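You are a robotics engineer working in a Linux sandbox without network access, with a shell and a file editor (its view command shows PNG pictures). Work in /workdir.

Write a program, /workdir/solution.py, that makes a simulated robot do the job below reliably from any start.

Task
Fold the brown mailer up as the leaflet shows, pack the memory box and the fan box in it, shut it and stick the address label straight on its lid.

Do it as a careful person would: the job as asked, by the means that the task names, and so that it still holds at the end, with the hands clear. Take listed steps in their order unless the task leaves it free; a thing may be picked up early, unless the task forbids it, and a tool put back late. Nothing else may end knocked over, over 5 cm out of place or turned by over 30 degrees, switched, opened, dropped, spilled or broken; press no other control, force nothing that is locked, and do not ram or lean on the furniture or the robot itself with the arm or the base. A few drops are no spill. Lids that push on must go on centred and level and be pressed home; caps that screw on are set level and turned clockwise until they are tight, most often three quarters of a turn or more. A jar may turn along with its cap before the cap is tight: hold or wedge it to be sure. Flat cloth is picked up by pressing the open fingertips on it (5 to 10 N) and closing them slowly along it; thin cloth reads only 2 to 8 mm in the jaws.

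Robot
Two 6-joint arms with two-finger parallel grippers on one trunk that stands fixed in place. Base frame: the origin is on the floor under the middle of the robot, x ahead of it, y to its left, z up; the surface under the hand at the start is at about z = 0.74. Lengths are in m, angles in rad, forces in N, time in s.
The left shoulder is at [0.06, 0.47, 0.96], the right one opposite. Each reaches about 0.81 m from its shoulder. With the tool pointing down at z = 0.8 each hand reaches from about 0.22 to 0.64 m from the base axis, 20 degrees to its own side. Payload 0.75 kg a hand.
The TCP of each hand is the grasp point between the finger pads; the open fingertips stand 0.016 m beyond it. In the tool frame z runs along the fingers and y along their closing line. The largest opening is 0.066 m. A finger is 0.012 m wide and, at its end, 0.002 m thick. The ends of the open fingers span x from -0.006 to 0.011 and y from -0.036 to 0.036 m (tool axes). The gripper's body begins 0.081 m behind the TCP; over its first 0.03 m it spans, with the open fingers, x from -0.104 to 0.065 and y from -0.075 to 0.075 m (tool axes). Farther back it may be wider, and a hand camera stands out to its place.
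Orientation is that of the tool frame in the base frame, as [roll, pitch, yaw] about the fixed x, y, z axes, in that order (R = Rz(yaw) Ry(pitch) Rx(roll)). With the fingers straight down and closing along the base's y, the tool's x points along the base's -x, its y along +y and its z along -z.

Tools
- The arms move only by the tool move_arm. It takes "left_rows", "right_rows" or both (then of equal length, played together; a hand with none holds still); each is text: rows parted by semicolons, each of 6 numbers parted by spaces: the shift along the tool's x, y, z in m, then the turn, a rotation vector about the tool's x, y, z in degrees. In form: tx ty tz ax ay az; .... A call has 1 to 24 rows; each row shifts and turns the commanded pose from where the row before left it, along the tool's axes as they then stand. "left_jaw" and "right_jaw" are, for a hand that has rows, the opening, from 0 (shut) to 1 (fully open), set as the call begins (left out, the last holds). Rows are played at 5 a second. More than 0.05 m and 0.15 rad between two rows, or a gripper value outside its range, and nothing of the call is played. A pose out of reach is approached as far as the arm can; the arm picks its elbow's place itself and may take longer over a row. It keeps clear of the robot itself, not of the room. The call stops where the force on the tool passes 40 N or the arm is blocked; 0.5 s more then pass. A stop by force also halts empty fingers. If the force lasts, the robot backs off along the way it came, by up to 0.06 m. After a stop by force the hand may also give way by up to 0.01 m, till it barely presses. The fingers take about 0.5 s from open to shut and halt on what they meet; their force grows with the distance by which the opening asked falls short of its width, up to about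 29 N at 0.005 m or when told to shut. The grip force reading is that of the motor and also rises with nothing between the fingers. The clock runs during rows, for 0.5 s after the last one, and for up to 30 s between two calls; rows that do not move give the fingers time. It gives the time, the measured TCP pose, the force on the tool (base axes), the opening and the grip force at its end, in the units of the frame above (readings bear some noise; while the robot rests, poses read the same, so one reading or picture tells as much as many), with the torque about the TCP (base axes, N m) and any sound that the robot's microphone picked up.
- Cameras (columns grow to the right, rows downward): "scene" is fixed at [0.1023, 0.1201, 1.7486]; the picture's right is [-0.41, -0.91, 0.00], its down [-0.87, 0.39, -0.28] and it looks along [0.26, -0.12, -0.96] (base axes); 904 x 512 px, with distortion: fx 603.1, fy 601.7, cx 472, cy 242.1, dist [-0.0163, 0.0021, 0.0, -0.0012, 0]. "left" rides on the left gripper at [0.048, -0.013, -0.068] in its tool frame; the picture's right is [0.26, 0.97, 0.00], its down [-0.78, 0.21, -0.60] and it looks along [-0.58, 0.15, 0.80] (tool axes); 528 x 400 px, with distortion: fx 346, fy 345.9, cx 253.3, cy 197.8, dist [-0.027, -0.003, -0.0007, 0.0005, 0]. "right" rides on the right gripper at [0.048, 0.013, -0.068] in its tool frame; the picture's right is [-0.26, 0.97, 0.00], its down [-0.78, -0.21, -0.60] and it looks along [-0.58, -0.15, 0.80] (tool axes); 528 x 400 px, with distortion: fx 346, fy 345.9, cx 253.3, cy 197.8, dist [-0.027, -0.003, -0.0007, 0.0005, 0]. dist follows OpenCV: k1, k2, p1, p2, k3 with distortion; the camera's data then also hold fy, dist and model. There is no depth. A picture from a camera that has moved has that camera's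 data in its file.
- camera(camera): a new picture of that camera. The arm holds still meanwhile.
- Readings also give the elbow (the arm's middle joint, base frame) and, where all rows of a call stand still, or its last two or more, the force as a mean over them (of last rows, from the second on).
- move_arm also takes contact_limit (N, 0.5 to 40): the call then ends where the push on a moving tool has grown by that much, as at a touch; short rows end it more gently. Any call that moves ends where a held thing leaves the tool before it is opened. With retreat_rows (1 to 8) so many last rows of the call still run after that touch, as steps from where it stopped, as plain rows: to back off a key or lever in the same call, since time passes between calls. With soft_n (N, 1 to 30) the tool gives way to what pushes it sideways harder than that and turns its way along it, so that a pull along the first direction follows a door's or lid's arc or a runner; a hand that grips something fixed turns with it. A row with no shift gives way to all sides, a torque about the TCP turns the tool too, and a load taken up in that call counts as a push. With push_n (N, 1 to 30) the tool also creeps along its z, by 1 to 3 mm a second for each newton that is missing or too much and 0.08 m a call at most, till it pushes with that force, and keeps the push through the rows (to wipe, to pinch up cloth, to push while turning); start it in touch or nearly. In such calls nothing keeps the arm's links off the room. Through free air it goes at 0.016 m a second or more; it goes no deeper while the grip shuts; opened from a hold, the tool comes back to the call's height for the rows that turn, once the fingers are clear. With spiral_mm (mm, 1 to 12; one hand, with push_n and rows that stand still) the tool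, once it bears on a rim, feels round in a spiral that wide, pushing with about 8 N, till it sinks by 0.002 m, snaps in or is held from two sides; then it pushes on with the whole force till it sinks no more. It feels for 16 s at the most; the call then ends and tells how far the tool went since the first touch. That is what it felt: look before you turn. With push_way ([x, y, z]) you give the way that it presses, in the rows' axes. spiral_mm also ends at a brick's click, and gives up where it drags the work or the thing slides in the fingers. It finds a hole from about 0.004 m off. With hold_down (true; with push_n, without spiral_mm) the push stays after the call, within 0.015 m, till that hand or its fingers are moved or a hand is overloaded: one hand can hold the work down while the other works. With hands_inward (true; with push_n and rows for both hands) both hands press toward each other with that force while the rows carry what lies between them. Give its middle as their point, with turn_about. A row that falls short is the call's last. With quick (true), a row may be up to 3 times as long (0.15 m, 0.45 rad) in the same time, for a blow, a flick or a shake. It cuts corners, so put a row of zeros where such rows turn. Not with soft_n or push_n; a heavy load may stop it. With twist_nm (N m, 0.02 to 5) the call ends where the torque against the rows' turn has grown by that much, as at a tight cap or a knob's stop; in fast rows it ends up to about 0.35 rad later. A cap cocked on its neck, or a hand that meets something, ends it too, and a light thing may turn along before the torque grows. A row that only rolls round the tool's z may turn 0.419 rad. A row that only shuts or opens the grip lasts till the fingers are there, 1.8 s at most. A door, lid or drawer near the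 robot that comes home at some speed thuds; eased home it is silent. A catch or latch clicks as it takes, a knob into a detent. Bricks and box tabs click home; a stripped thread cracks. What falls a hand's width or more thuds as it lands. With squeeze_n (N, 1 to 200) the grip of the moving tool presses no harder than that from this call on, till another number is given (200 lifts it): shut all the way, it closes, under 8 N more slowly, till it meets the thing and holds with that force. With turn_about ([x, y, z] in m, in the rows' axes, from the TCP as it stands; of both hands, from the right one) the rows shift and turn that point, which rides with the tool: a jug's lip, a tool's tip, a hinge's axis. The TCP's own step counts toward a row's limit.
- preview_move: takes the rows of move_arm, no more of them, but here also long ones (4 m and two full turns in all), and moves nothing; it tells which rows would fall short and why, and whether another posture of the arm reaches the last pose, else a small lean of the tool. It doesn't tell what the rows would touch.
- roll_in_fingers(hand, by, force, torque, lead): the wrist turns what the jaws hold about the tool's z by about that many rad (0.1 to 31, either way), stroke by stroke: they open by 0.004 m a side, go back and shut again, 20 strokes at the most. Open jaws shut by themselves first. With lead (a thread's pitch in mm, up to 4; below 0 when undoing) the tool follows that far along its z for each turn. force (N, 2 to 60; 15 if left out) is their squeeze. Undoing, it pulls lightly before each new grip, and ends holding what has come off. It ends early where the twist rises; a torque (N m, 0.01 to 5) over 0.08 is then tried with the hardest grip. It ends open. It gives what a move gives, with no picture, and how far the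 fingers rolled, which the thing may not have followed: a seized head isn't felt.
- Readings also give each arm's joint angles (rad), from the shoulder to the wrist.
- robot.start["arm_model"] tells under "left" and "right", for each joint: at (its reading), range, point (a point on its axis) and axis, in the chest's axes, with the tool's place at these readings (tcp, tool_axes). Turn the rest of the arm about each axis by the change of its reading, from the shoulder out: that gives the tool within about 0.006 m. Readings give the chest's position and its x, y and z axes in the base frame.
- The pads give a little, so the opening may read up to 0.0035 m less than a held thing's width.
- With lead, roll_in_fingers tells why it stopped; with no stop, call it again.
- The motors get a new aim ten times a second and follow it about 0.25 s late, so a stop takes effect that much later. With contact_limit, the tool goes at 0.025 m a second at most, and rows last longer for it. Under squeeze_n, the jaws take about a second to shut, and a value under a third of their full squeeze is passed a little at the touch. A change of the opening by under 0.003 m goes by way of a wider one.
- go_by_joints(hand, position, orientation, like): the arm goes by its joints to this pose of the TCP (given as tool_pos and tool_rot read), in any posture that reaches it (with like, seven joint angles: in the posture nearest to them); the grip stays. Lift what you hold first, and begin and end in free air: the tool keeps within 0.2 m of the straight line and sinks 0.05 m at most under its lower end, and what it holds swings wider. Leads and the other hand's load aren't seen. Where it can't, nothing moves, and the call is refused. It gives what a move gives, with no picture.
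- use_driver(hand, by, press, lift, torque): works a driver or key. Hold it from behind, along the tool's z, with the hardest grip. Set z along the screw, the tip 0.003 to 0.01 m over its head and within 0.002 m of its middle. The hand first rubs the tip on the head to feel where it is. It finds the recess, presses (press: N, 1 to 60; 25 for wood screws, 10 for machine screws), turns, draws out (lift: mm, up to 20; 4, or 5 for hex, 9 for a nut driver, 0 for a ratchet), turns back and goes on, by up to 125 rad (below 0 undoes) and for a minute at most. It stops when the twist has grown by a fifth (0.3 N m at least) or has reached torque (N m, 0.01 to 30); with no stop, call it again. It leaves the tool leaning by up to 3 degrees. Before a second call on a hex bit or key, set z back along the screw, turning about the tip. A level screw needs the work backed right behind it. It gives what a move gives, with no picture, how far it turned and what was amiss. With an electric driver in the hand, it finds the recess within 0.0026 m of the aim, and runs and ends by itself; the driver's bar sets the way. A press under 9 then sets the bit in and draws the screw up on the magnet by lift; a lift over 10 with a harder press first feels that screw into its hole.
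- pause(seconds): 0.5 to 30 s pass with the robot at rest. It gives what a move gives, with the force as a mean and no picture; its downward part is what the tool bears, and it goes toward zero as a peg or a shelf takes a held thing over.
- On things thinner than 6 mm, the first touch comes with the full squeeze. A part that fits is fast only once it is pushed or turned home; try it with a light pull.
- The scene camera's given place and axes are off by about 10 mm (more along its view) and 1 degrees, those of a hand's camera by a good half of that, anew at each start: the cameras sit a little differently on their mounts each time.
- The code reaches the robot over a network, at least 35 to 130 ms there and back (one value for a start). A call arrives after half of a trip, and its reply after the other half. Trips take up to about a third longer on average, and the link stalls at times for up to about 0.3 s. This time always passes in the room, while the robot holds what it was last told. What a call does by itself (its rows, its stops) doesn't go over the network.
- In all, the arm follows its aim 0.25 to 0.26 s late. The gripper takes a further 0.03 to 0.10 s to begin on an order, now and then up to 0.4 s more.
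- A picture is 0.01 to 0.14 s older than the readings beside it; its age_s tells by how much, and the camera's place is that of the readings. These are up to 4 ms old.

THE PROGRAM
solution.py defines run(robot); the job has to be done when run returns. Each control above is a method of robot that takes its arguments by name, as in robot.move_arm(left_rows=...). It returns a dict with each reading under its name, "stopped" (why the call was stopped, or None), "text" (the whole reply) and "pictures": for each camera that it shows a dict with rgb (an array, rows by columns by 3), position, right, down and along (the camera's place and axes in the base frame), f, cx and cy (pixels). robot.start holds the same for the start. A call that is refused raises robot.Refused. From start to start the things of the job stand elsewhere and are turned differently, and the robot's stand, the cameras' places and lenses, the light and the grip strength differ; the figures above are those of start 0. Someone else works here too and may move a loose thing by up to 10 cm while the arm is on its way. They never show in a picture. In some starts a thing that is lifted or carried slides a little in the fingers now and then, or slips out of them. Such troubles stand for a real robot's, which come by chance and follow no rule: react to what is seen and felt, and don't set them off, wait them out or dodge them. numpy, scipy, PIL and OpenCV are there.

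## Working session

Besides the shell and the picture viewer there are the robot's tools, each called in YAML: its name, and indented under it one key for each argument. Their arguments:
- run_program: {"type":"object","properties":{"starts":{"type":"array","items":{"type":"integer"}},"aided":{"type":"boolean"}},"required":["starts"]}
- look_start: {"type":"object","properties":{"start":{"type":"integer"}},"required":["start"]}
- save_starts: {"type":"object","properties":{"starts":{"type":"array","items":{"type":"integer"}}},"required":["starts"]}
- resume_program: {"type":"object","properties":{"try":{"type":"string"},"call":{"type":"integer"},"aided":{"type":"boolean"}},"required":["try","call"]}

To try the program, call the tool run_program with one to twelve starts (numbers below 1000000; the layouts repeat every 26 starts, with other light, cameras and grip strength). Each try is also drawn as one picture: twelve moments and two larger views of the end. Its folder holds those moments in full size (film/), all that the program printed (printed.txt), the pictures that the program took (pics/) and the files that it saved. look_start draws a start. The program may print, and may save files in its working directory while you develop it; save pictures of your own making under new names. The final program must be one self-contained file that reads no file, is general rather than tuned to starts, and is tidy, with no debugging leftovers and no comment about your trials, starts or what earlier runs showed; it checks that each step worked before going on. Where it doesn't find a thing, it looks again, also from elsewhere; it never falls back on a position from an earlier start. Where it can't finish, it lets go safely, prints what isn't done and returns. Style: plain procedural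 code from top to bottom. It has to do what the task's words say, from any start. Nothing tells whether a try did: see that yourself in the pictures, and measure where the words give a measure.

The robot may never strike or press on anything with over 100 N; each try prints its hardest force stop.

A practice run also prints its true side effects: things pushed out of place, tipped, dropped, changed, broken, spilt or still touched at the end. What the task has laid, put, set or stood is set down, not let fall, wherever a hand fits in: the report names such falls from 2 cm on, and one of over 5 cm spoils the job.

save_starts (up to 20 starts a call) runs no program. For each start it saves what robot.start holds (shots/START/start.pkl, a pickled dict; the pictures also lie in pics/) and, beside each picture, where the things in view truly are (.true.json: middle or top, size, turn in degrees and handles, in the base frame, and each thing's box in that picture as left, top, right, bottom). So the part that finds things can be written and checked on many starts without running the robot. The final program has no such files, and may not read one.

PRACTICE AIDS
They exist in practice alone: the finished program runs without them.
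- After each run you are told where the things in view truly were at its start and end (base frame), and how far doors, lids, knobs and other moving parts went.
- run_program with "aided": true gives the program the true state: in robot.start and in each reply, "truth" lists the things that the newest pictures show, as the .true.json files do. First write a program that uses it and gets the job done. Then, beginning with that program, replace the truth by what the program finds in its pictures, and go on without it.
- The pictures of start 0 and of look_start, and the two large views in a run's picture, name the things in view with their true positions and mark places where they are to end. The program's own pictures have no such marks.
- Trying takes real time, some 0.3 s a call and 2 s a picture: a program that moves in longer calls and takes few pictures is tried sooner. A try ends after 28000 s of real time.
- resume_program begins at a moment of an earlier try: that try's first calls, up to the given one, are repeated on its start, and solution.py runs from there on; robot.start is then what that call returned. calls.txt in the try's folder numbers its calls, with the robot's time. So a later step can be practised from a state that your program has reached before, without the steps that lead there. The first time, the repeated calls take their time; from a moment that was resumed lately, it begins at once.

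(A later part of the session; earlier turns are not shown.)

View /tmp/m0.png

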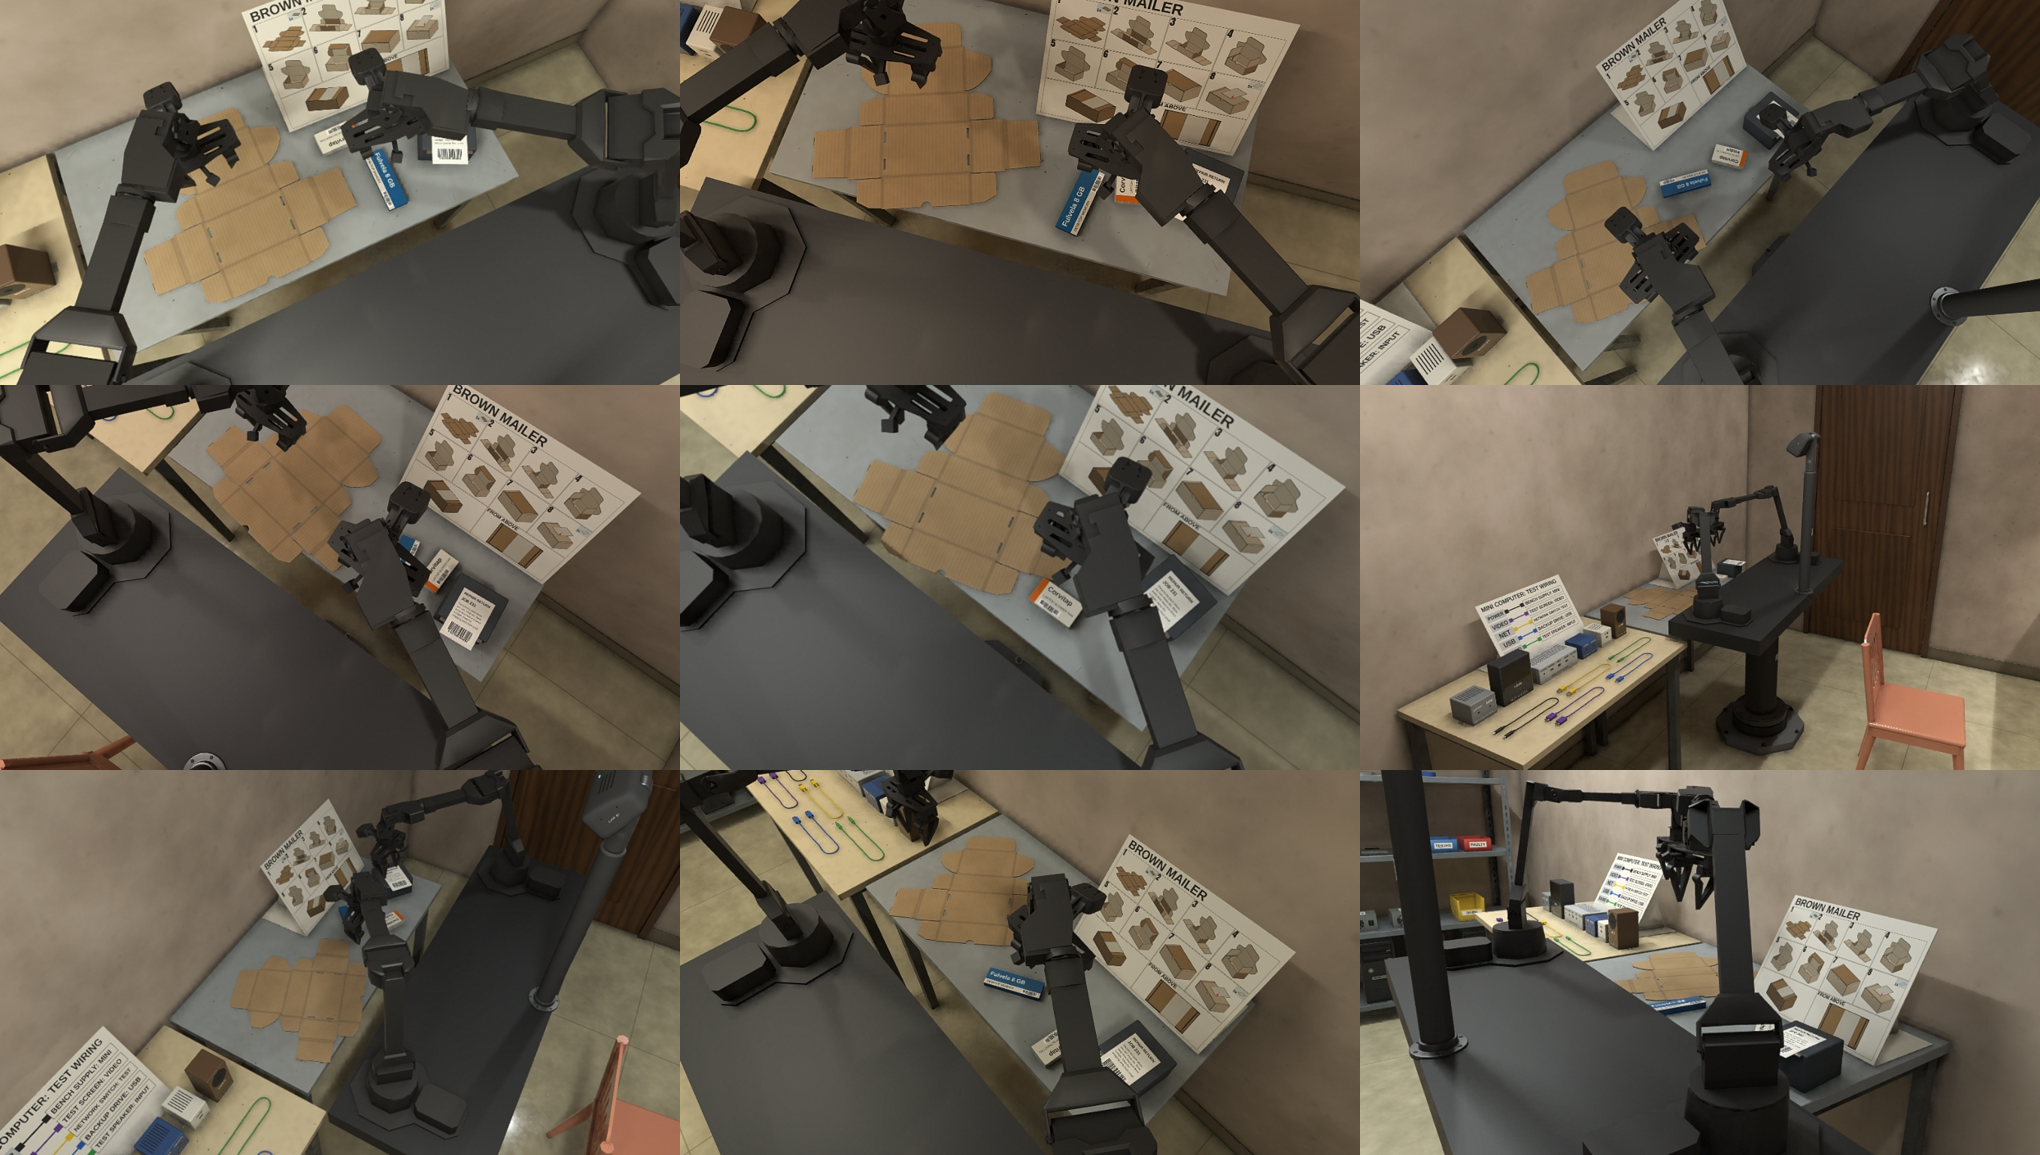

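View /tmp/m9.png

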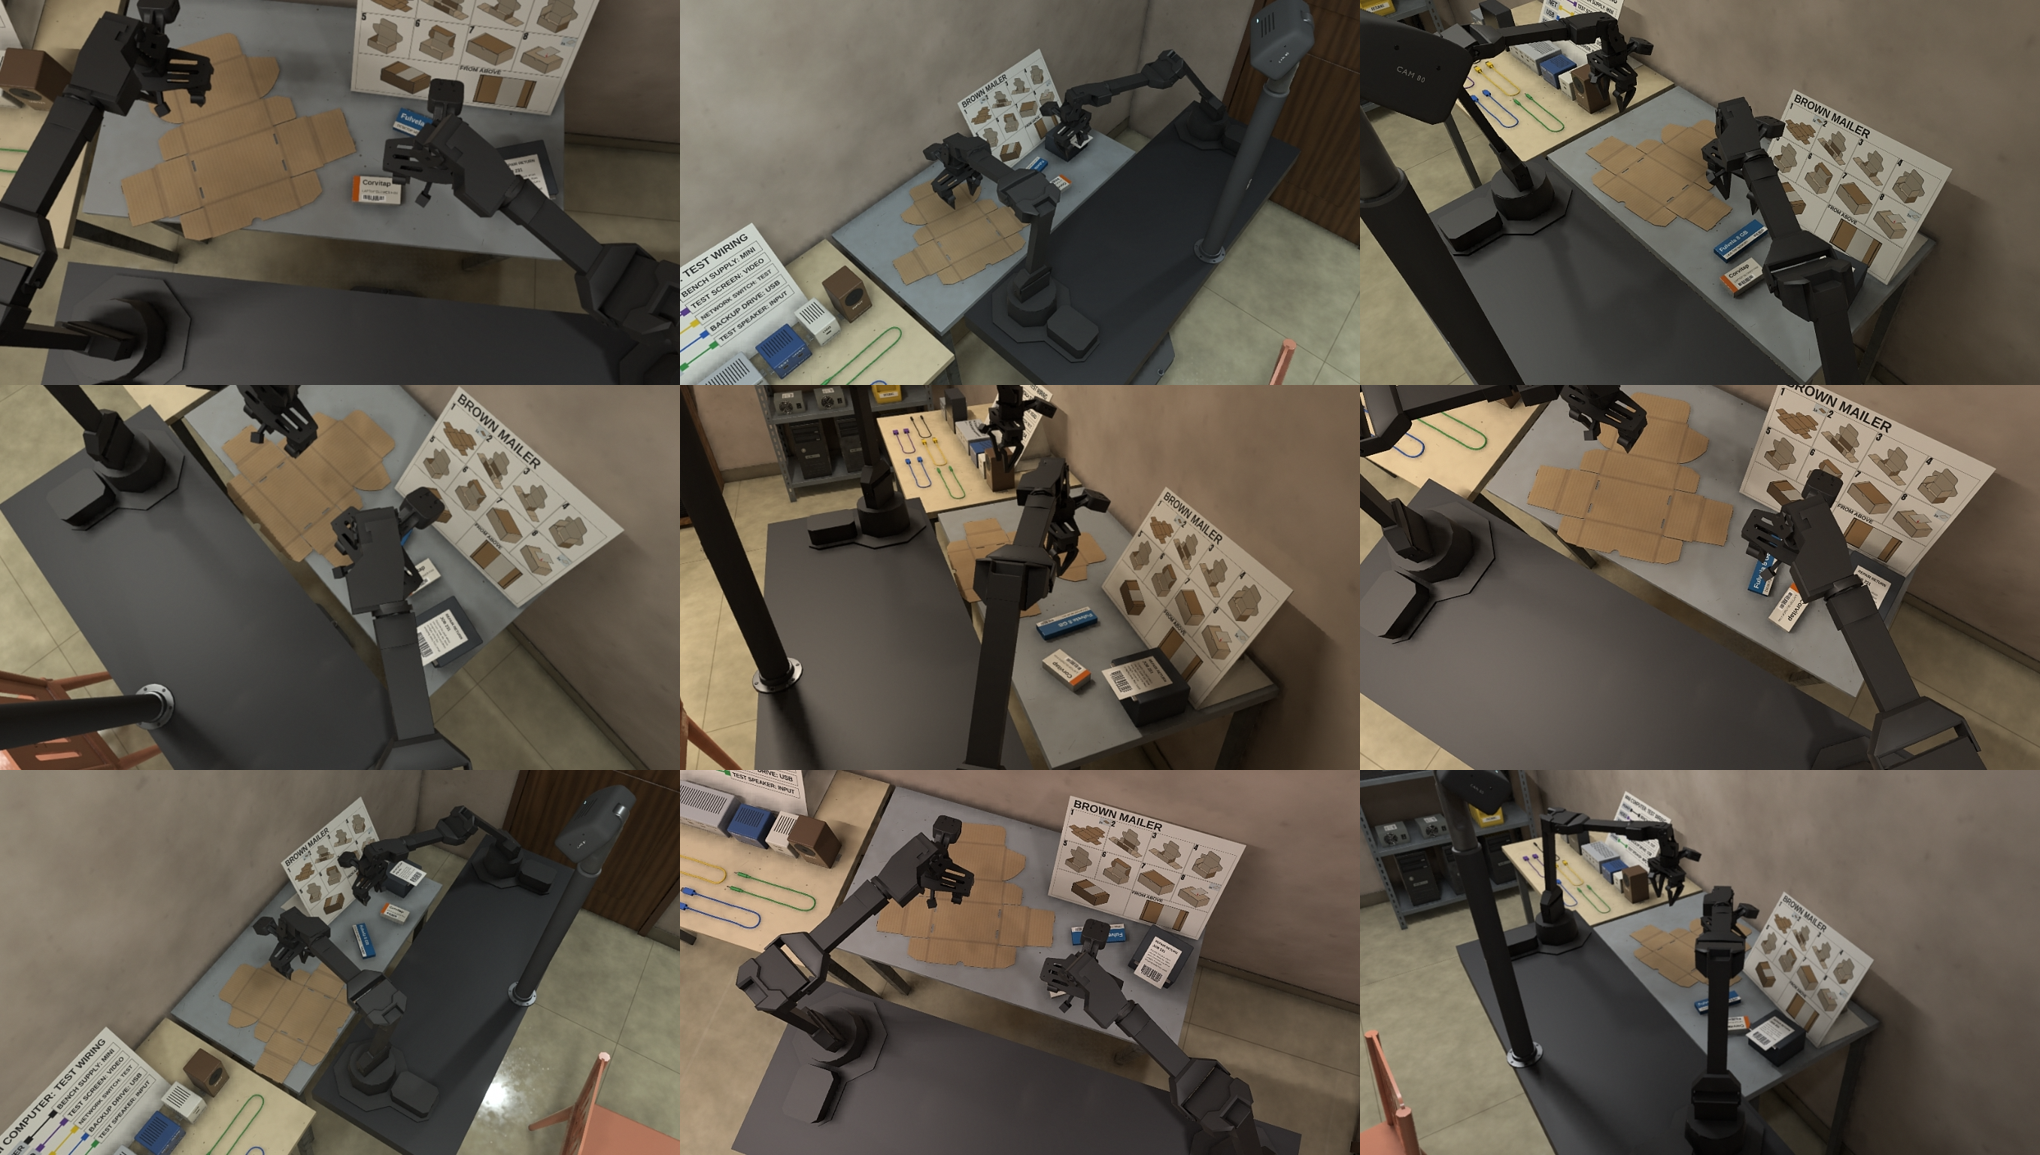

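View /tmp/m18.png

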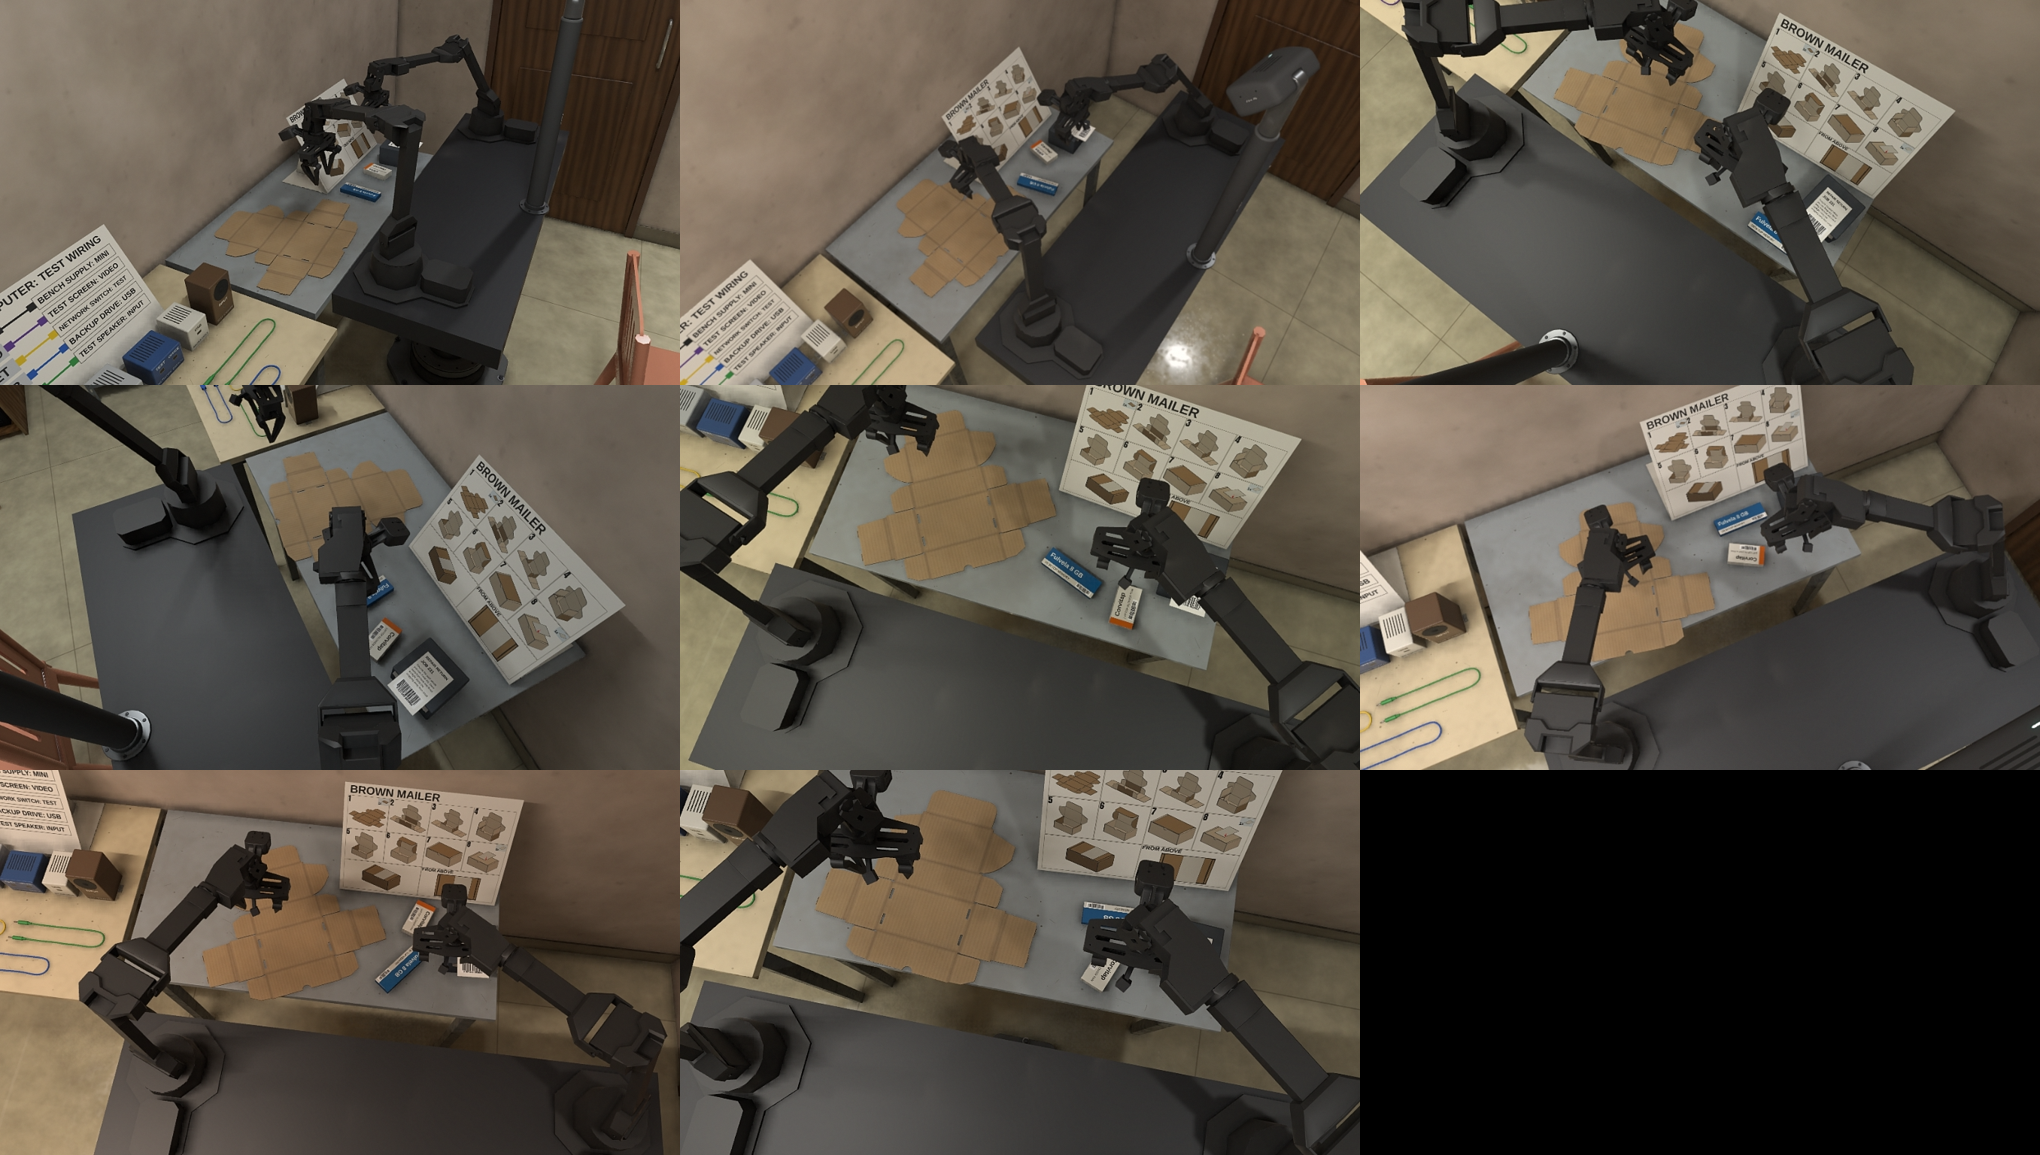

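```bash
mkdir -p /workdir/dev; cd /workdir; cat > dev/lib0.py <<'E'
import numpy as np, cv2, time, pickle
from scipy.spatial.transform import Rotation as Rot
np.set_printoptions(precision=4, suppress=True, linewidth=160)
S = {}
def unit(v):
    v = np.array(v, float); return v / np.linalg.norm(v)
def frame(z, x):
    z = unit(z); x = np.array(x, float); x = unit(x - z * (x @ z))
    return np.column_stack([x, np.cross(z, x), z])
def pose(h, r=None):
    r = r or S['last']
    return np.array(r[h + '_tool_pos']), Rot.from_euler('xyz', r[h + '_tool_rot']).as_matrix()
def init(robot):
    S['robot'] = robot; S['last'] = robot.start
    S['cmd'] = {h: pose(h) for h in ('left', 'right')}
def goto(h, p, R, step=0.04, astep=0.12, **kw):
    p0, R0 = S['cmd'][h]
    p = np.array(p, float)
    rv = Rot.from_matrix(R0.T @ R).as_rotvec()
    n = int(max(1, np.ceil(np.linalg.norm(p - p0) / step), np.ceil(np.linalg.norm(rv) / astep)))
    rows = []
    for i in range(n):
        Ri = R0 @ Rot.from_rotvec(rv * i / n).as_matrix()
        rows.append(' '.join('%.5f' % v for v in np.r_[Ri.T @ (p - p0) / n, np.degrees(rv / n)]))
    for k in range(0, n, 24):
        r = S['robot'].move_arm(**{h + '_rows': ';'.join(rows[k:k + 24])}, **kw)
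    S['last'] = r; S['cmd'][h] = (p, R)
    q, Q = pose(h)
    print(h, 't', r['clock'], 'cmd', p, 'err mm', (q - p) * 1000, 'deg', np.degrees(Rot.from_matrix(Q @ R.T).as_rotvec()), 'F', r[h + '_ft_force'], r['stopped'], list(r['pictures']))
    return r
E
cat > dev/e1.py <<'E'
def run(robot):
    init(robot)
    print([a for a in dir(robot) if not a.startswith('_')])
    CAM = np.column_stack([[-0.26, 0.97, 0.00], [-0.78, -0.21, -0.60], [-0.58, -0.15, 0.80]])
    u,_,v = np.linalg.svd(CAM); CAM = u@v
    cp = np.array([0.048, 0.013, -0.068])
    c = np.array([0.603, -0.158, 0.873])
    along = unit([0.8, 0.0, -0.6])
    right = np.array([0, 1., 0]); down = np.cross(along, right)
    R = np.column_stack([right, down, along]) @ CAM.T
    for dy, du, d in [(0,0,0.33),(0.105,0.06,0.17),(-0.105,0.06,0.17),(-0.105,-0.04,0.19),(0.105,-0.04,0.19)]:
        p = c - along * d + right * dy + down * du - R @ cp
        r = goto('right', p, R)
        r2 = robot.camera(camera='right')
    print(r['text']); print(r2['text']); print(r2.keys())
    print(r.get('truth')); print(r2.get('truth'))
    for i in range(3):
        goto('right', p, R)
E
cat dev/lib0.py dev/e1.py > solution.py
```

```text
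(no output)
```

run_program:
  starts: [1]
  aided: true

```text
start 1: the program ran to its end; ended at 10 s after 13 calls; force stops 0; side effects: none; picture: runs/003_start1/film.png
truly, at the start (base frame, m): brown mailer middle [0.364, 0.248, 0.741], turned -72.0 degrees; memory box middle [0.339, -0.088, 0.748], turned -11.0 degrees; brown mailer inside top [0.368, 0.249, 0.743], turned -72.0 degrees; fan box middle [0.404, -0.174, 0.751], turned 10.0 degrees; address label middle [0.389, -0.307, 0.815], turned -99.0 degrees; brown mailer back wall middle [0.45, 0.276, 0.741], turned to -0.0 degrees (shut 90.0, open 0.0); brown mailer right outer wall middle [0.404, 0.127, 0.741], turned to -0.0 degrees (shut 90.0, open 0.0); brown mailer front wall middle [0.278, 0.219, 0.741], turned to 0.0 degrees (shut 90.0, open 0.0); brown mailer right back ear middle [0.485, 0.167, 0.741], turned to 0.0 degrees (shut 90.0, open 0.0); label feeder middle [0.414, -0.311, 0.777], turned -99.0 degrees; brown mailer right front ear middle [0.316, 0.11, 0.741], turned to -0.0 degrees (shut 90.0, open 0.0); brown mailer right wall top middle [0.416, 0.091, 0.741], turned to 0.0 degrees (shut 90.0, open 0.0); brown mailer left outer wall middle [0.324, 0.368, 0.741], turned to -0.0 degrees (shut 90.0, open 0.0); brown mailer left back ear middle [0.412, 0.385, 0.741], turned to 0.0 degrees (shut 90.0, open 0.0); mailer leaflet middle [0.603, -0.158, 0.873], turned -88.0 degrees; brown mailer lid middle [0.534, 0.304, 0.741], turned to -0.0 degrees (shut 90.0, open 0.0)
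truly, at the end (base frame, m): brown mailer middle [0.364, 0.248, 0.741], turned -72.0 degrees; memory box middle [0.339, -0.088, 0.748], turned -11.0 degrees; brown mailer inside top [0.368, 0.249, 0.743], turned -72.0 degrees; fan box middle [0.404, -0.174, 0.751], turned 10.0 degrees; address label middle [0.389, -0.307, 0.815], turned -99.0 degrees; mailer leaflet middle [0.603, -0.158, 0.873], turned -88.0 degrees; brown mailer right inner wall middle [0.428, 0.056, 0.741], turned to 0.0 degrees (shut 90.0, open 0.0); brown mailer right wall top middle [0.416, 0.091, 0.741], turned to 0.0 degrees (shut 90.0, open 0.0); brown mailer right outer wall middle [0.404, 0.127, 0.741], turned to -0.0 degrees (shut 90.0, open 0.0); label feeder middle [0.414, -0.311, 0.777], turned -99.0 degrees; brown mailer right front ear middle [0.316, 0.11, 0.741], turned to -0.0 degrees (shut 90.0, open 0.0); brown mailer right back ear middle [0.485, 0.167, 0.741], turned to 0.0 degrees (shut 90.0, open 0.0); brown mailer back wall middle [0.45, 0.276, 0.741], turned to -0.0 degrees (shut 90.0, open 0.0); brown mailer front wall middle [0.278, 0.219, 0.741], turned to 0.0 degrees (shut 90.0, open 0.0); brown mailer left outer wall middle [0.324, 0.368, 0.741], turned to -0.0 degrees (shut 90.0, open 0.0); brown mailer left back ear middle [0.412, 0.385, 0.741], turned to 0.0 degrees (shut 90.0, open 0.0)
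truly, parts that move: brown mailer back wall turns from 90 (shut) to 0 (open) degrees: -0 at the start, -0 to -0 on the way, -0 at the end; brown mailer right outer wall turns from 90 (shut) to 0 (open) degrees: -0 at the start, -0 to -0 on the way, -0 at the end; brown mailer front wall turns from 90 (shut) to 0 (open) degrees: 0 at the start, 0 to 0 on the way, 0 at the end; brown mailer right back ear turns from 90 (shut) to 0 (open) degrees: 0 at the start, 0 to 0 on the way, 0 at the end; brown mailer right front ear turns from 90 (shut) to 0 (open) degrees: -0 at the start, -0 to -0 on the way, -0 at the end; brown mailer right wall top turns from 90 (shut) to 0 (open) degrees: 0 at the start, 0 to 0 on the way, 0 at the end; brown mailer left outer wall turns from 90 (shut) to 0 (open) degrees: -0 at the start, -0 to -0 on the way, -0 at the end; brown mailer left back ear turns from 90 (shut) to 0 (open) degrees: 0 at the start, 0 to 0 on the way, 0 at the end
0.158, 0.873], 'size': [0.42, 0.193, 0.265], 'yaw': -88.0, 'tilt': 0, 'foot_top_z': [0.74, 1.005]}, {'name': 'brown mailer right inner wall', 'centre': [0.428, 0.056, 0.741], 'handles': [[0.436, 0.032, 0.741]], 'moves': 'turns', 'axis': [-0.95, -0.32, 0.0], 'pivot': [0.417, 0.088, 0.741], 'now': 0.0, 'shut_open': [90.0, 0.0]}, {'name': 'brown mailer right wall top', 'centre': [0.416, 0.091, 0.741], 'moves': 'turns', 'axis': [-0.95, -0.32, 0.0], 'pivot': [0.415, 0.094, 0.741], 'now': 0.0, 'shut_open': [90.0, 0.0]}, {'name': 'brown mailer right outer wall', 'centre': [0.404, 0.127, 0.741], 'moves': 'turns', 'axis': [-0.95, -0.32, 0.0], 'pivot': [0.393, 0.159, 0.741], 'now': -0.0, 'shut_open': [90.0, 0.0]}, {'name': 'label feeder', 'centre': [0.414, -0.311, 0.777], 'size': [0.12, 0.118, 0.075], 'yaw': -99.0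, 'tilt': 0, 'foot_top_z': [0.74, 0.815]}, {'name': 'brown mailer right front ear', 'centre': [0.316, 0.11, 0.741], 'handles': [[0.326, 0.093, 0.741]], 'moves': 'turns', 'axis': [-0.95, -0.32, 0.0], 'pivot': [0.306, 0.133, 0.741], 'now': -0.0, 'shut_open': [90.0, 0.0]}, {'name': 'brown mailer right back ear', 'centre': [0.485, 0.167, 0.741], 'handles': [[0.487, 0.147, 0.741]], 'moves': 'turns', 'axis': [-0.95, -0.32, 0.0], 'pivot': [0.479, 0.191, 0.741], 'now': 0.0, 'shut_open': [90.0, 0.0]}, {'name': 'brown mailer back wall', 'centre': [0.45, 0.276, 0.741], 'moves': 'turns', 'axis': [0.32, -0.95, 0.0], 'pivot': [0.417, 0.265, 0.741], 'now': -0.0, 'shut_open': [90.0, 0.0]}, {'name': 'brown mailer front wall', 'centre': [0.278, 0.219, 0.741], 'moves': 'turns', 'axis': [-0.32, 0.95, 0.0], 'pivot': [0.31, 0.23, 0.741], 'now': 0.0, 'shut_open': [90.0, 0.0]}, {'name': 'brown mailer left outer wall', 'centre': [0.324, 0.368, 0.741], 'moves': 'turns', 'axis': [0.95, 0.32, 0.0], 'pivot': [0.334, 0.336, 0.741], 'now': -0.0, 'shut_open': [90.0, 0.0]}, {'name': 'brown mailer left back ear', 'centre': [0.412, 0.385, 0.741], 'handles': [[0.402, 0.402, 0.741]], 'moves': 'turns', 'axis': [0.95, 0.32, 0.0], 'pivot': [0.422, 0.362, 0.741], 'now': 0.0, 'shut_open': [90.0, 0.0]}]
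right t 8.7 cmd [ 0.4939 -0.0534  0.9038] err mm [-48.018  -31.8483  13.5748] deg [0.0015 0.2947 0.3907] F [-6.4, -7.4, -1.3] None []
right t 9.5 cmd [ 0.4939 -0.0534  0.9038] err mm [-47.718  -31.8483  13.4748] deg [0.0015 0.2947 0.3907] F [-6.5, -8.0, -1.1] None []
right t 10.2 cmd [ 0.4939 -0.0534  0.9038] err mm [-47.718  -31.8483  13.4748] deg [0.0015 0.2947 0.3907] F [-5.6, -8.6, -0.1] None []
```

```bash
cd /workdir; ls runs/003_start1 runs/003_start1/*/; cut -c1-400 runs/003_start1/printed.txt; cat runs/003_start1/calls.txt | cut -c1-200
```

```text
runs/003_start1:
calls.txt
film
film.png
pics
printed.txt
solution.py

runs/003_start1/film/:
00_0s.png
01_0s.png
02_0s.png
03_6s.png
04_6s.png
05_6s.png
06_6s.png
07_6s.png
08_6s.png
09_10s.png
10_10s.png
11_10s.png

runs/003_start1/pics/:
000_left.json
000_left.png
000_right.json
000_right.png
000_scene.json
000_scene.png
002_right.json
002_right.png
004_right.json
004_right.png
006_right.json
006_right.png
009_right.json
009_right.png
011_right.json
011_right.png
['Refused', 'start']
right t 1.4 cmd [ 0.4059 -0.1584  1.0198] err mm [-1.518   3.8517 -2.2252] deg [ 0.1325  0.8652 -0.1638] F [4.7, 6.0, 2.2] None []
right t 3.0 cmd [ 0.5699 -0.0534  0.9718] err mm [-47.718  -25.4483  12.4748] deg [0.1084 0.3244 0.1925] F [-7.6, -6.6, -1.0] None []
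right t 4.9 cmd [ 0.5699 -0.2634  0.9718] err mm [-42.718  -26.2483   4.3748] deg [ 0.1789  1.1155 -0.1916] F [8.7, 4.0, 0.8] None []
right t 6.1 cmd [ 0.4939 -0.2634  0.9038] err mm [-43.518  -26.5483  10.4748] deg [0.2372 0.8951 0.0958] F [7.7, 3.7, -0.7] None []
right t 7.9 cmd [ 0.4939 -0.0534  0.9038] err mm [-48.518  -32.2483  13.2748] deg [0.0015 0.2947 0.3907] F [-6.0, -8.2, -0.7] None []
clock: 7.9
left_tool_pos: [0.389, 0.233, 1.0423]
left_tool_rot: [3.128, -0.014, 3.138]
left_ft_force: [1.4, -0.5, 0.7]
left_wrist_torque: [0.01, 0.09, -0.05]
left_width: 0.066
left_grip_force: 0.0
left_joint angles: [0.625, 0.169, 0.0, 1.414, -0.003, 1.578, 0.621]
left_elbow: [0.1503, 0.4076, 1.248]
right_tool_pos: [0.4454, -0.0856, 0.9171]
right_tool_rot: [-3.065, 0.271, -2.864]
right_ft_force: [-6.0, -8.2, -0.7]
right_wrist_torque: [-0.02, 0.04, 0.08]
right_width: 0.066
right_grip_force: 0.1
right_joint angles: [0.86, 0.583, 0.0, 1.22, -0.23, 1.164, 0.665]
right_elbow: [0.201, -0.3067, 1.1751]
right joints allow a turn about the tool's z of: [2.269, -3.665]
chest position: [-0.0001, 0.0, 0.9599]
chest axes: [[1.0, 0.0, 0.0], [0.0, 1.0, 0.0], [0.0, 0.0, 1.0]]
taken
dict_keys(['stopped', 'text', 'taken', 'truth', 'pictures'])
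[{'name': 'brown mailer', 'centre': [0.364, 0.248, 0.741], 'size': [0.186, 0.113, 0.003], 'yaw': -72.0, 'tilt': 0, 'foot_top_z': [0.74, 0.743]}, {'name': 'memory box', 'centre': [0.339, -0.088, 0.748], 'size': [0.14, 0.046, 0.017], 'yaw': -11.0, 'tilt': 0, 'foot_top_z': [0.74, 0.757]}, {'name': 'brown mailer inside', 'top': [0.368, 0.249, 0.743], 'size': [0.142, 0.086], 'yaw': -72.0}, {'name': 'fa
[{'name': 'brown mailer', 'centre': [0.364, 0.248, 0.741], 'size': [0.186, 0.113, 0.003], 'yaw': -72.0, 'tilt': 0, 'foot_top_z': [0.74, 0.743]}, {'name': 'memory box', 'centre': [0.339, -0.088, 0.748], 'size': [0.14, 0.046, 0.017], 'yaw': -11.0, 'tilt': 0, 'foot_top_z': [0.74, 0.757]}, {'name': 'brown mailer inside', 'top': [0.368, 0.249, 0.743], 'size': [0.142, 0.086], 'yaw': -72.0}, {'name': 'fa
right t 8.7 cmd [ 0.4939 -0.0534  0.9038] err mm [-48.018  -31.8483  13.5748] deg [0.0015 0.2947 0.3907] F [-6.4, -7.4, -1.3] None []
right t 9.5 cmd [ 0.4939 -0.0534  0.9038] err mm [-47.718  -31.8483  13.4748] deg [0.0015 0.2947 0.3907] F [-6.5, -8.0, -1.1] None []
right t 10.2 cmd [ 0.4939 -0.0534  0.9038] err mm [-47.718  -31.8483  13.4748] deg [0.0015 0.2947 0.3907] F [-5.6, -8.6, -0.1] None []
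1 1.4 s move_arm
2 1.4 s camera
3 3.0 s move_arm
4 3.1 s camera
5 4.9 s move_arm
6 5.0 s camera
7 6.1 s move_arm
8 6.2 s camera
9 7.9 s move_arm
10 8.0 s camera
11 8.7 s move_arm
12 9.5 s move_arm
13 10.2 s move_arm
```

View /workdir/runs/003_start1/film.png

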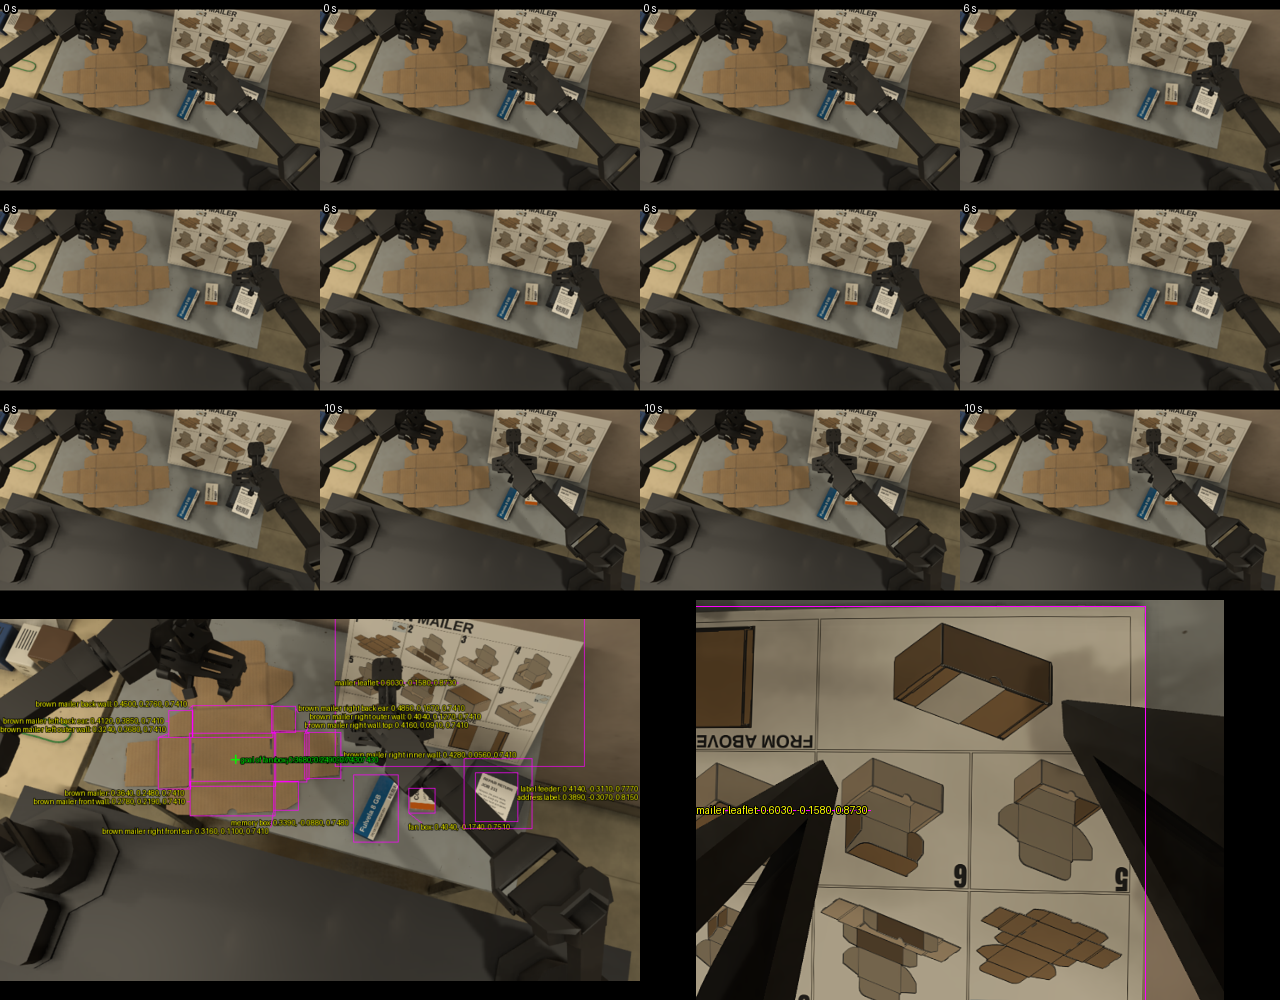

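```bash
cd /workdir; python3 -c "
from PIL import Image
W=Image.new('RGB',(2*1056,2*800))
for i,n in enumerate(['004','006','011','009']):
    W.paste(Image.open(f'runs/003_start1/pics/{n}_right.png').rotate(180).resize((1056,800),Image.LANCZOS),(i%2*1056,i//2*800))
W.save('/tmp/a.png')
"
```

```text
(no output)
```

View /tmp/a.png

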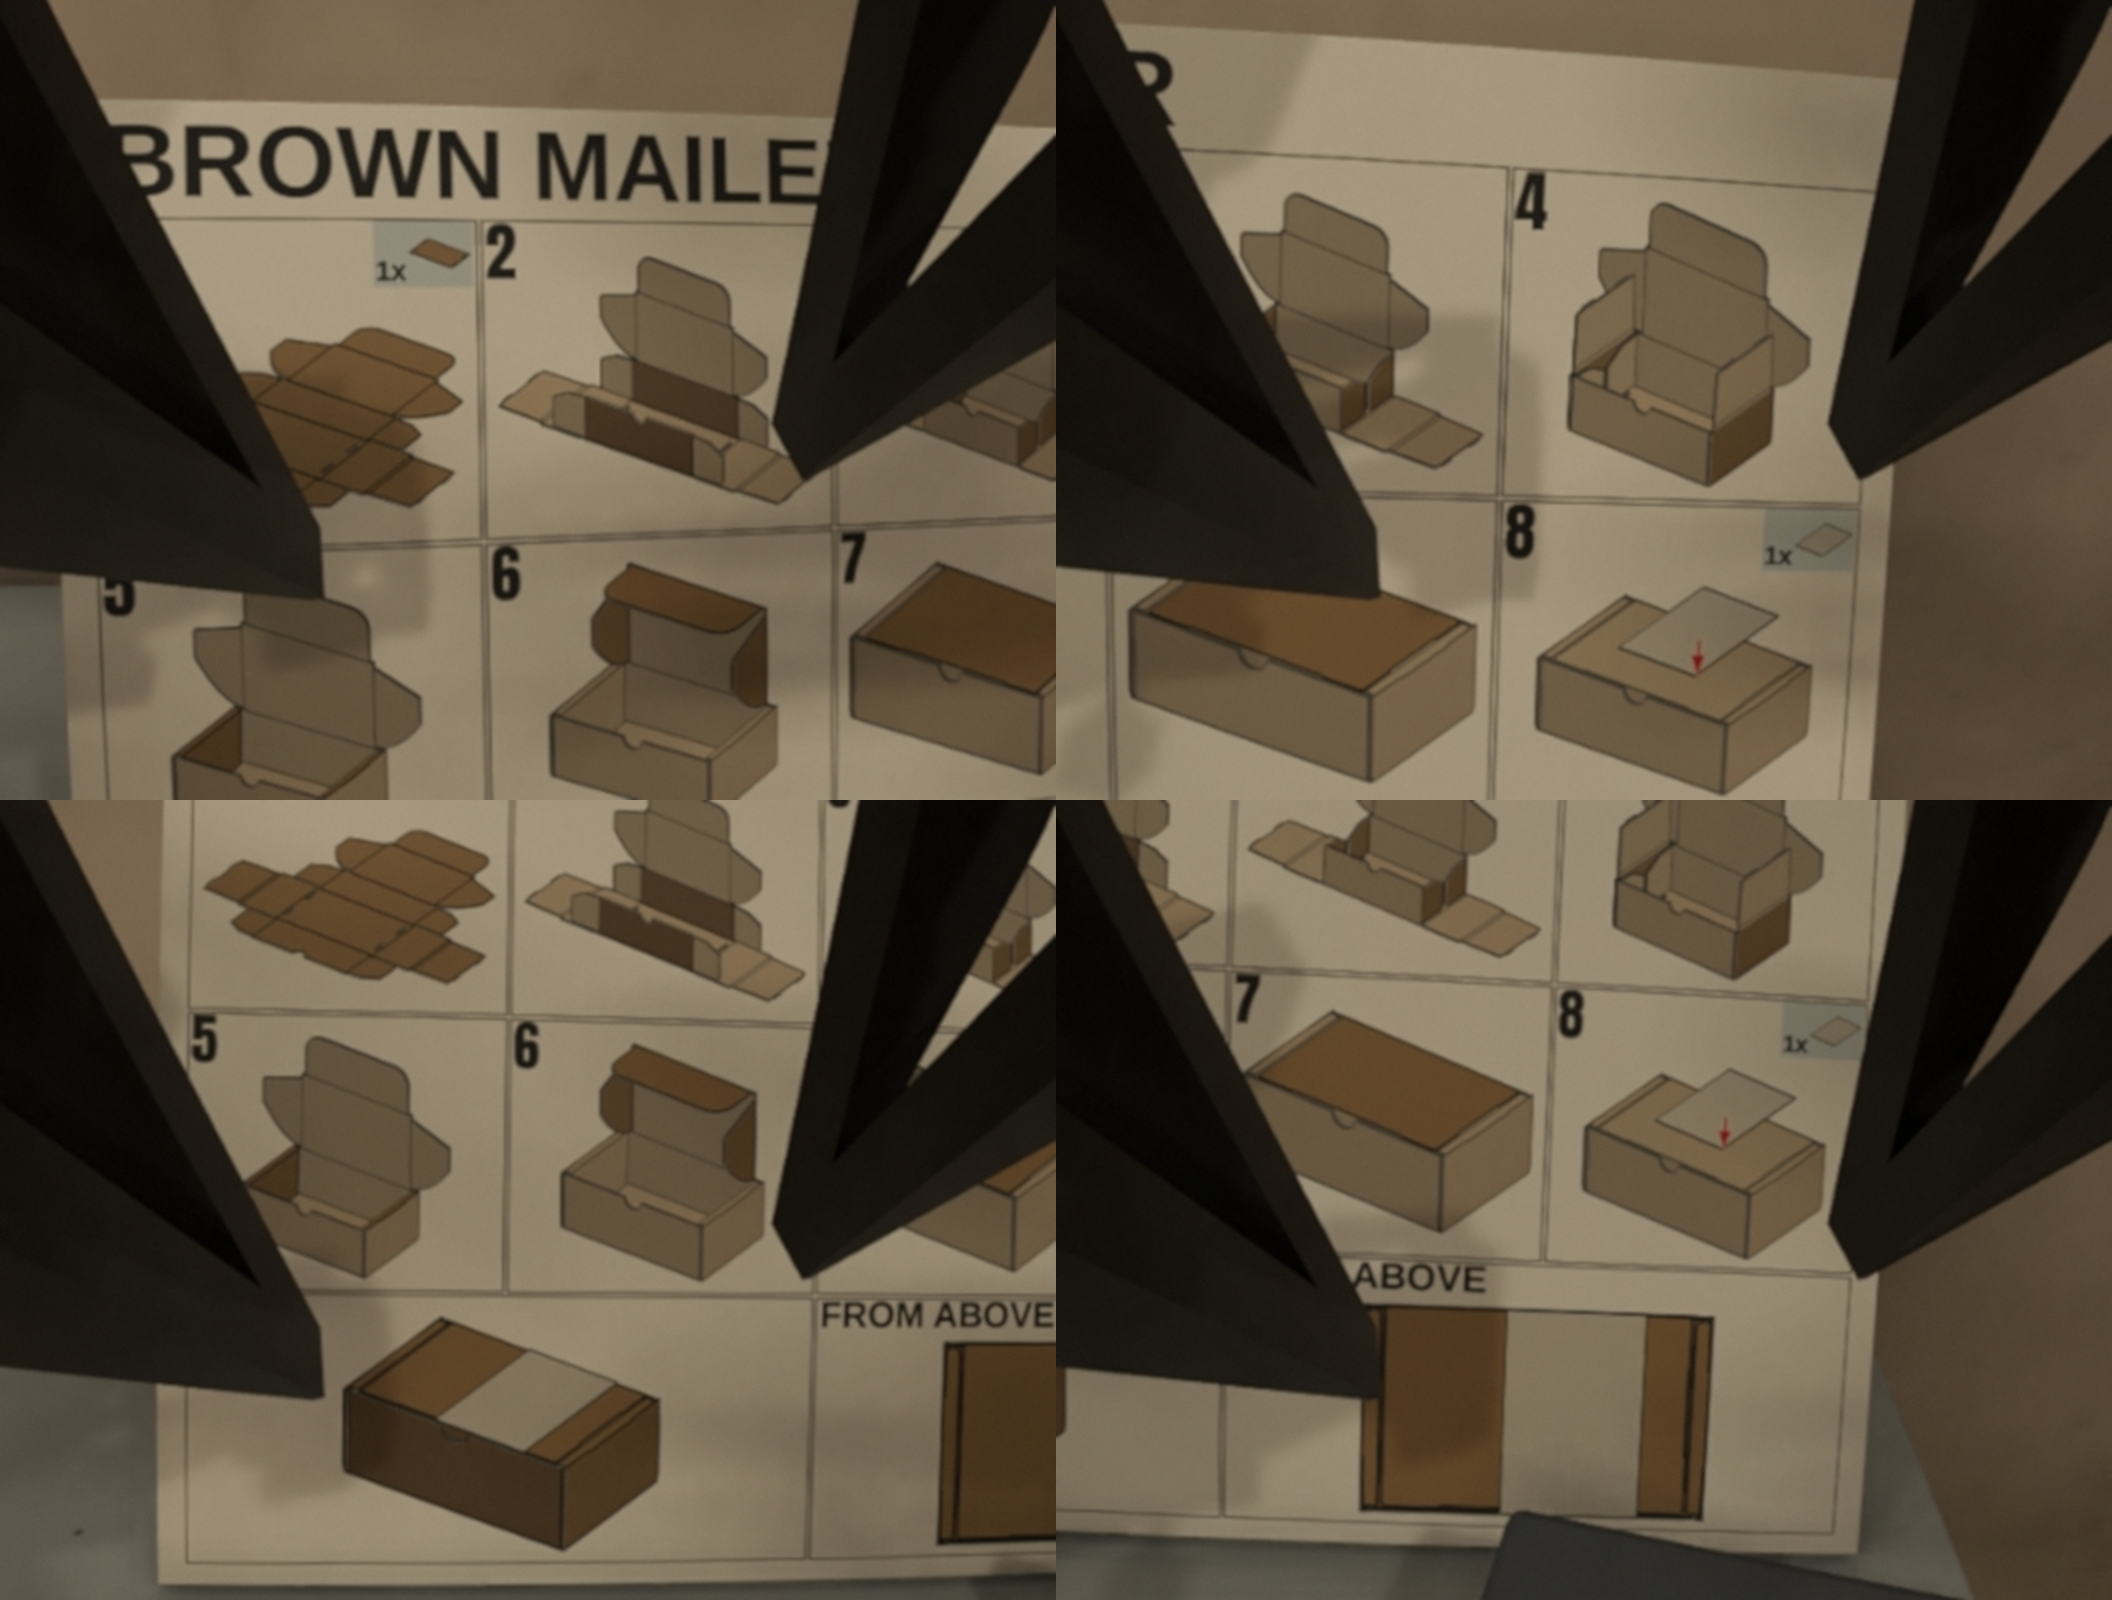

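```bash
cd /workdir; pip list 2>/dev/null | head -40; which gcc g++ cc
cat > dev/e2.py <<'E'
def camR(h, along, right):
    s = 1 if h == 'left' else -1
    CAM = np.column_stack([[0.26*s, 0.97, 0.00], [-0.78, 0.21*s, -0.60], [-0.58, 0.15*s, 0.80]])
    u,_,v = np.linalg.svd(CAM); CAM = u@v
    return frame(along, right) @ CAM.T, np.array([0.048, -0.013*s, -0.068])
def run(robot):
    init(robot)
    L = []
    def snap(c):
        r2 = robot.camera(camera=c)
        L.append(dict(r=S['last'], cam=c, pic=r2['pictures'][c], truth=r2.get('truth'), cmd=dict(S['cmd'])))
    R, cp = camR('left', [0,0,-1], [0,1,0])
    for x, y, z in [(0.42,0.244,1.16),(0.42,0.244,1.06),(0.34,0.37,0.93),(0.34,0.25,0.93),(0.34,0.12,0.93),(0.46,0.17,0.93),(0.46,0.32,0.93),(0.56,0.32,0.93)]:
        al = unit([0.0 if x<0.4 else 0.25, 0, -1])
        R, cp = camR('left', al, [0,1,0])
        c = np.array([x, y, 0.74]) - al * (z - 0.74) / -al[2]
        r = goto('left', c - R @ cp, R)
        print(r['text'].split('clock')[0], r['left_joint angles'])
        snap('left')
    # the left gripper, seen by the right camera
    R, cp = camR('right', [0,1,0], [-1,0,0])
    goto('right', np.array([0.35,-0.10,1.0]) - R @ cp, R)
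    for x in ([-1,0,0],[0,1,0],[1,0,0]):
        goto('left', [0.35,0.15,0.94], frame([0,0,-1], x)); snap('right')
    goto('left', [0.35,0.15,0.94], frame([0,0,-1], x), left_jaw=0); goto('left', [0.35,0.15,0.94], frame([0,0,-1], x), left_jaw=0); snap('right'); snap('left')
    goto('left', [0.35,0.03,0.98], frame([0,0,-1], x)); snap('right')
    goto('left', [0.35,0.03,0.98], frame([0,0,-1], [0,1,0])); snap('right'); snap('scene')
    pickle.dump(L, open('log.pkl','wb'))
E
cat dev/lib0.py dev/e2.py > solution.py
```

```text
which: no gcc in (/usr/local/sbin:/usr/local/bin:/usr/sbin:/usr/bin:/sbin:/bin)
which: no g++ in (/usr/local/sbin:/usr/local/bin:/usr/sbin:/usr/bin:/sbin:/bin)
which: no cc in (/usr/local/sbin:/usr/local/bin:/usr/sbin:/usr/bin:/sbin:/bin)
```

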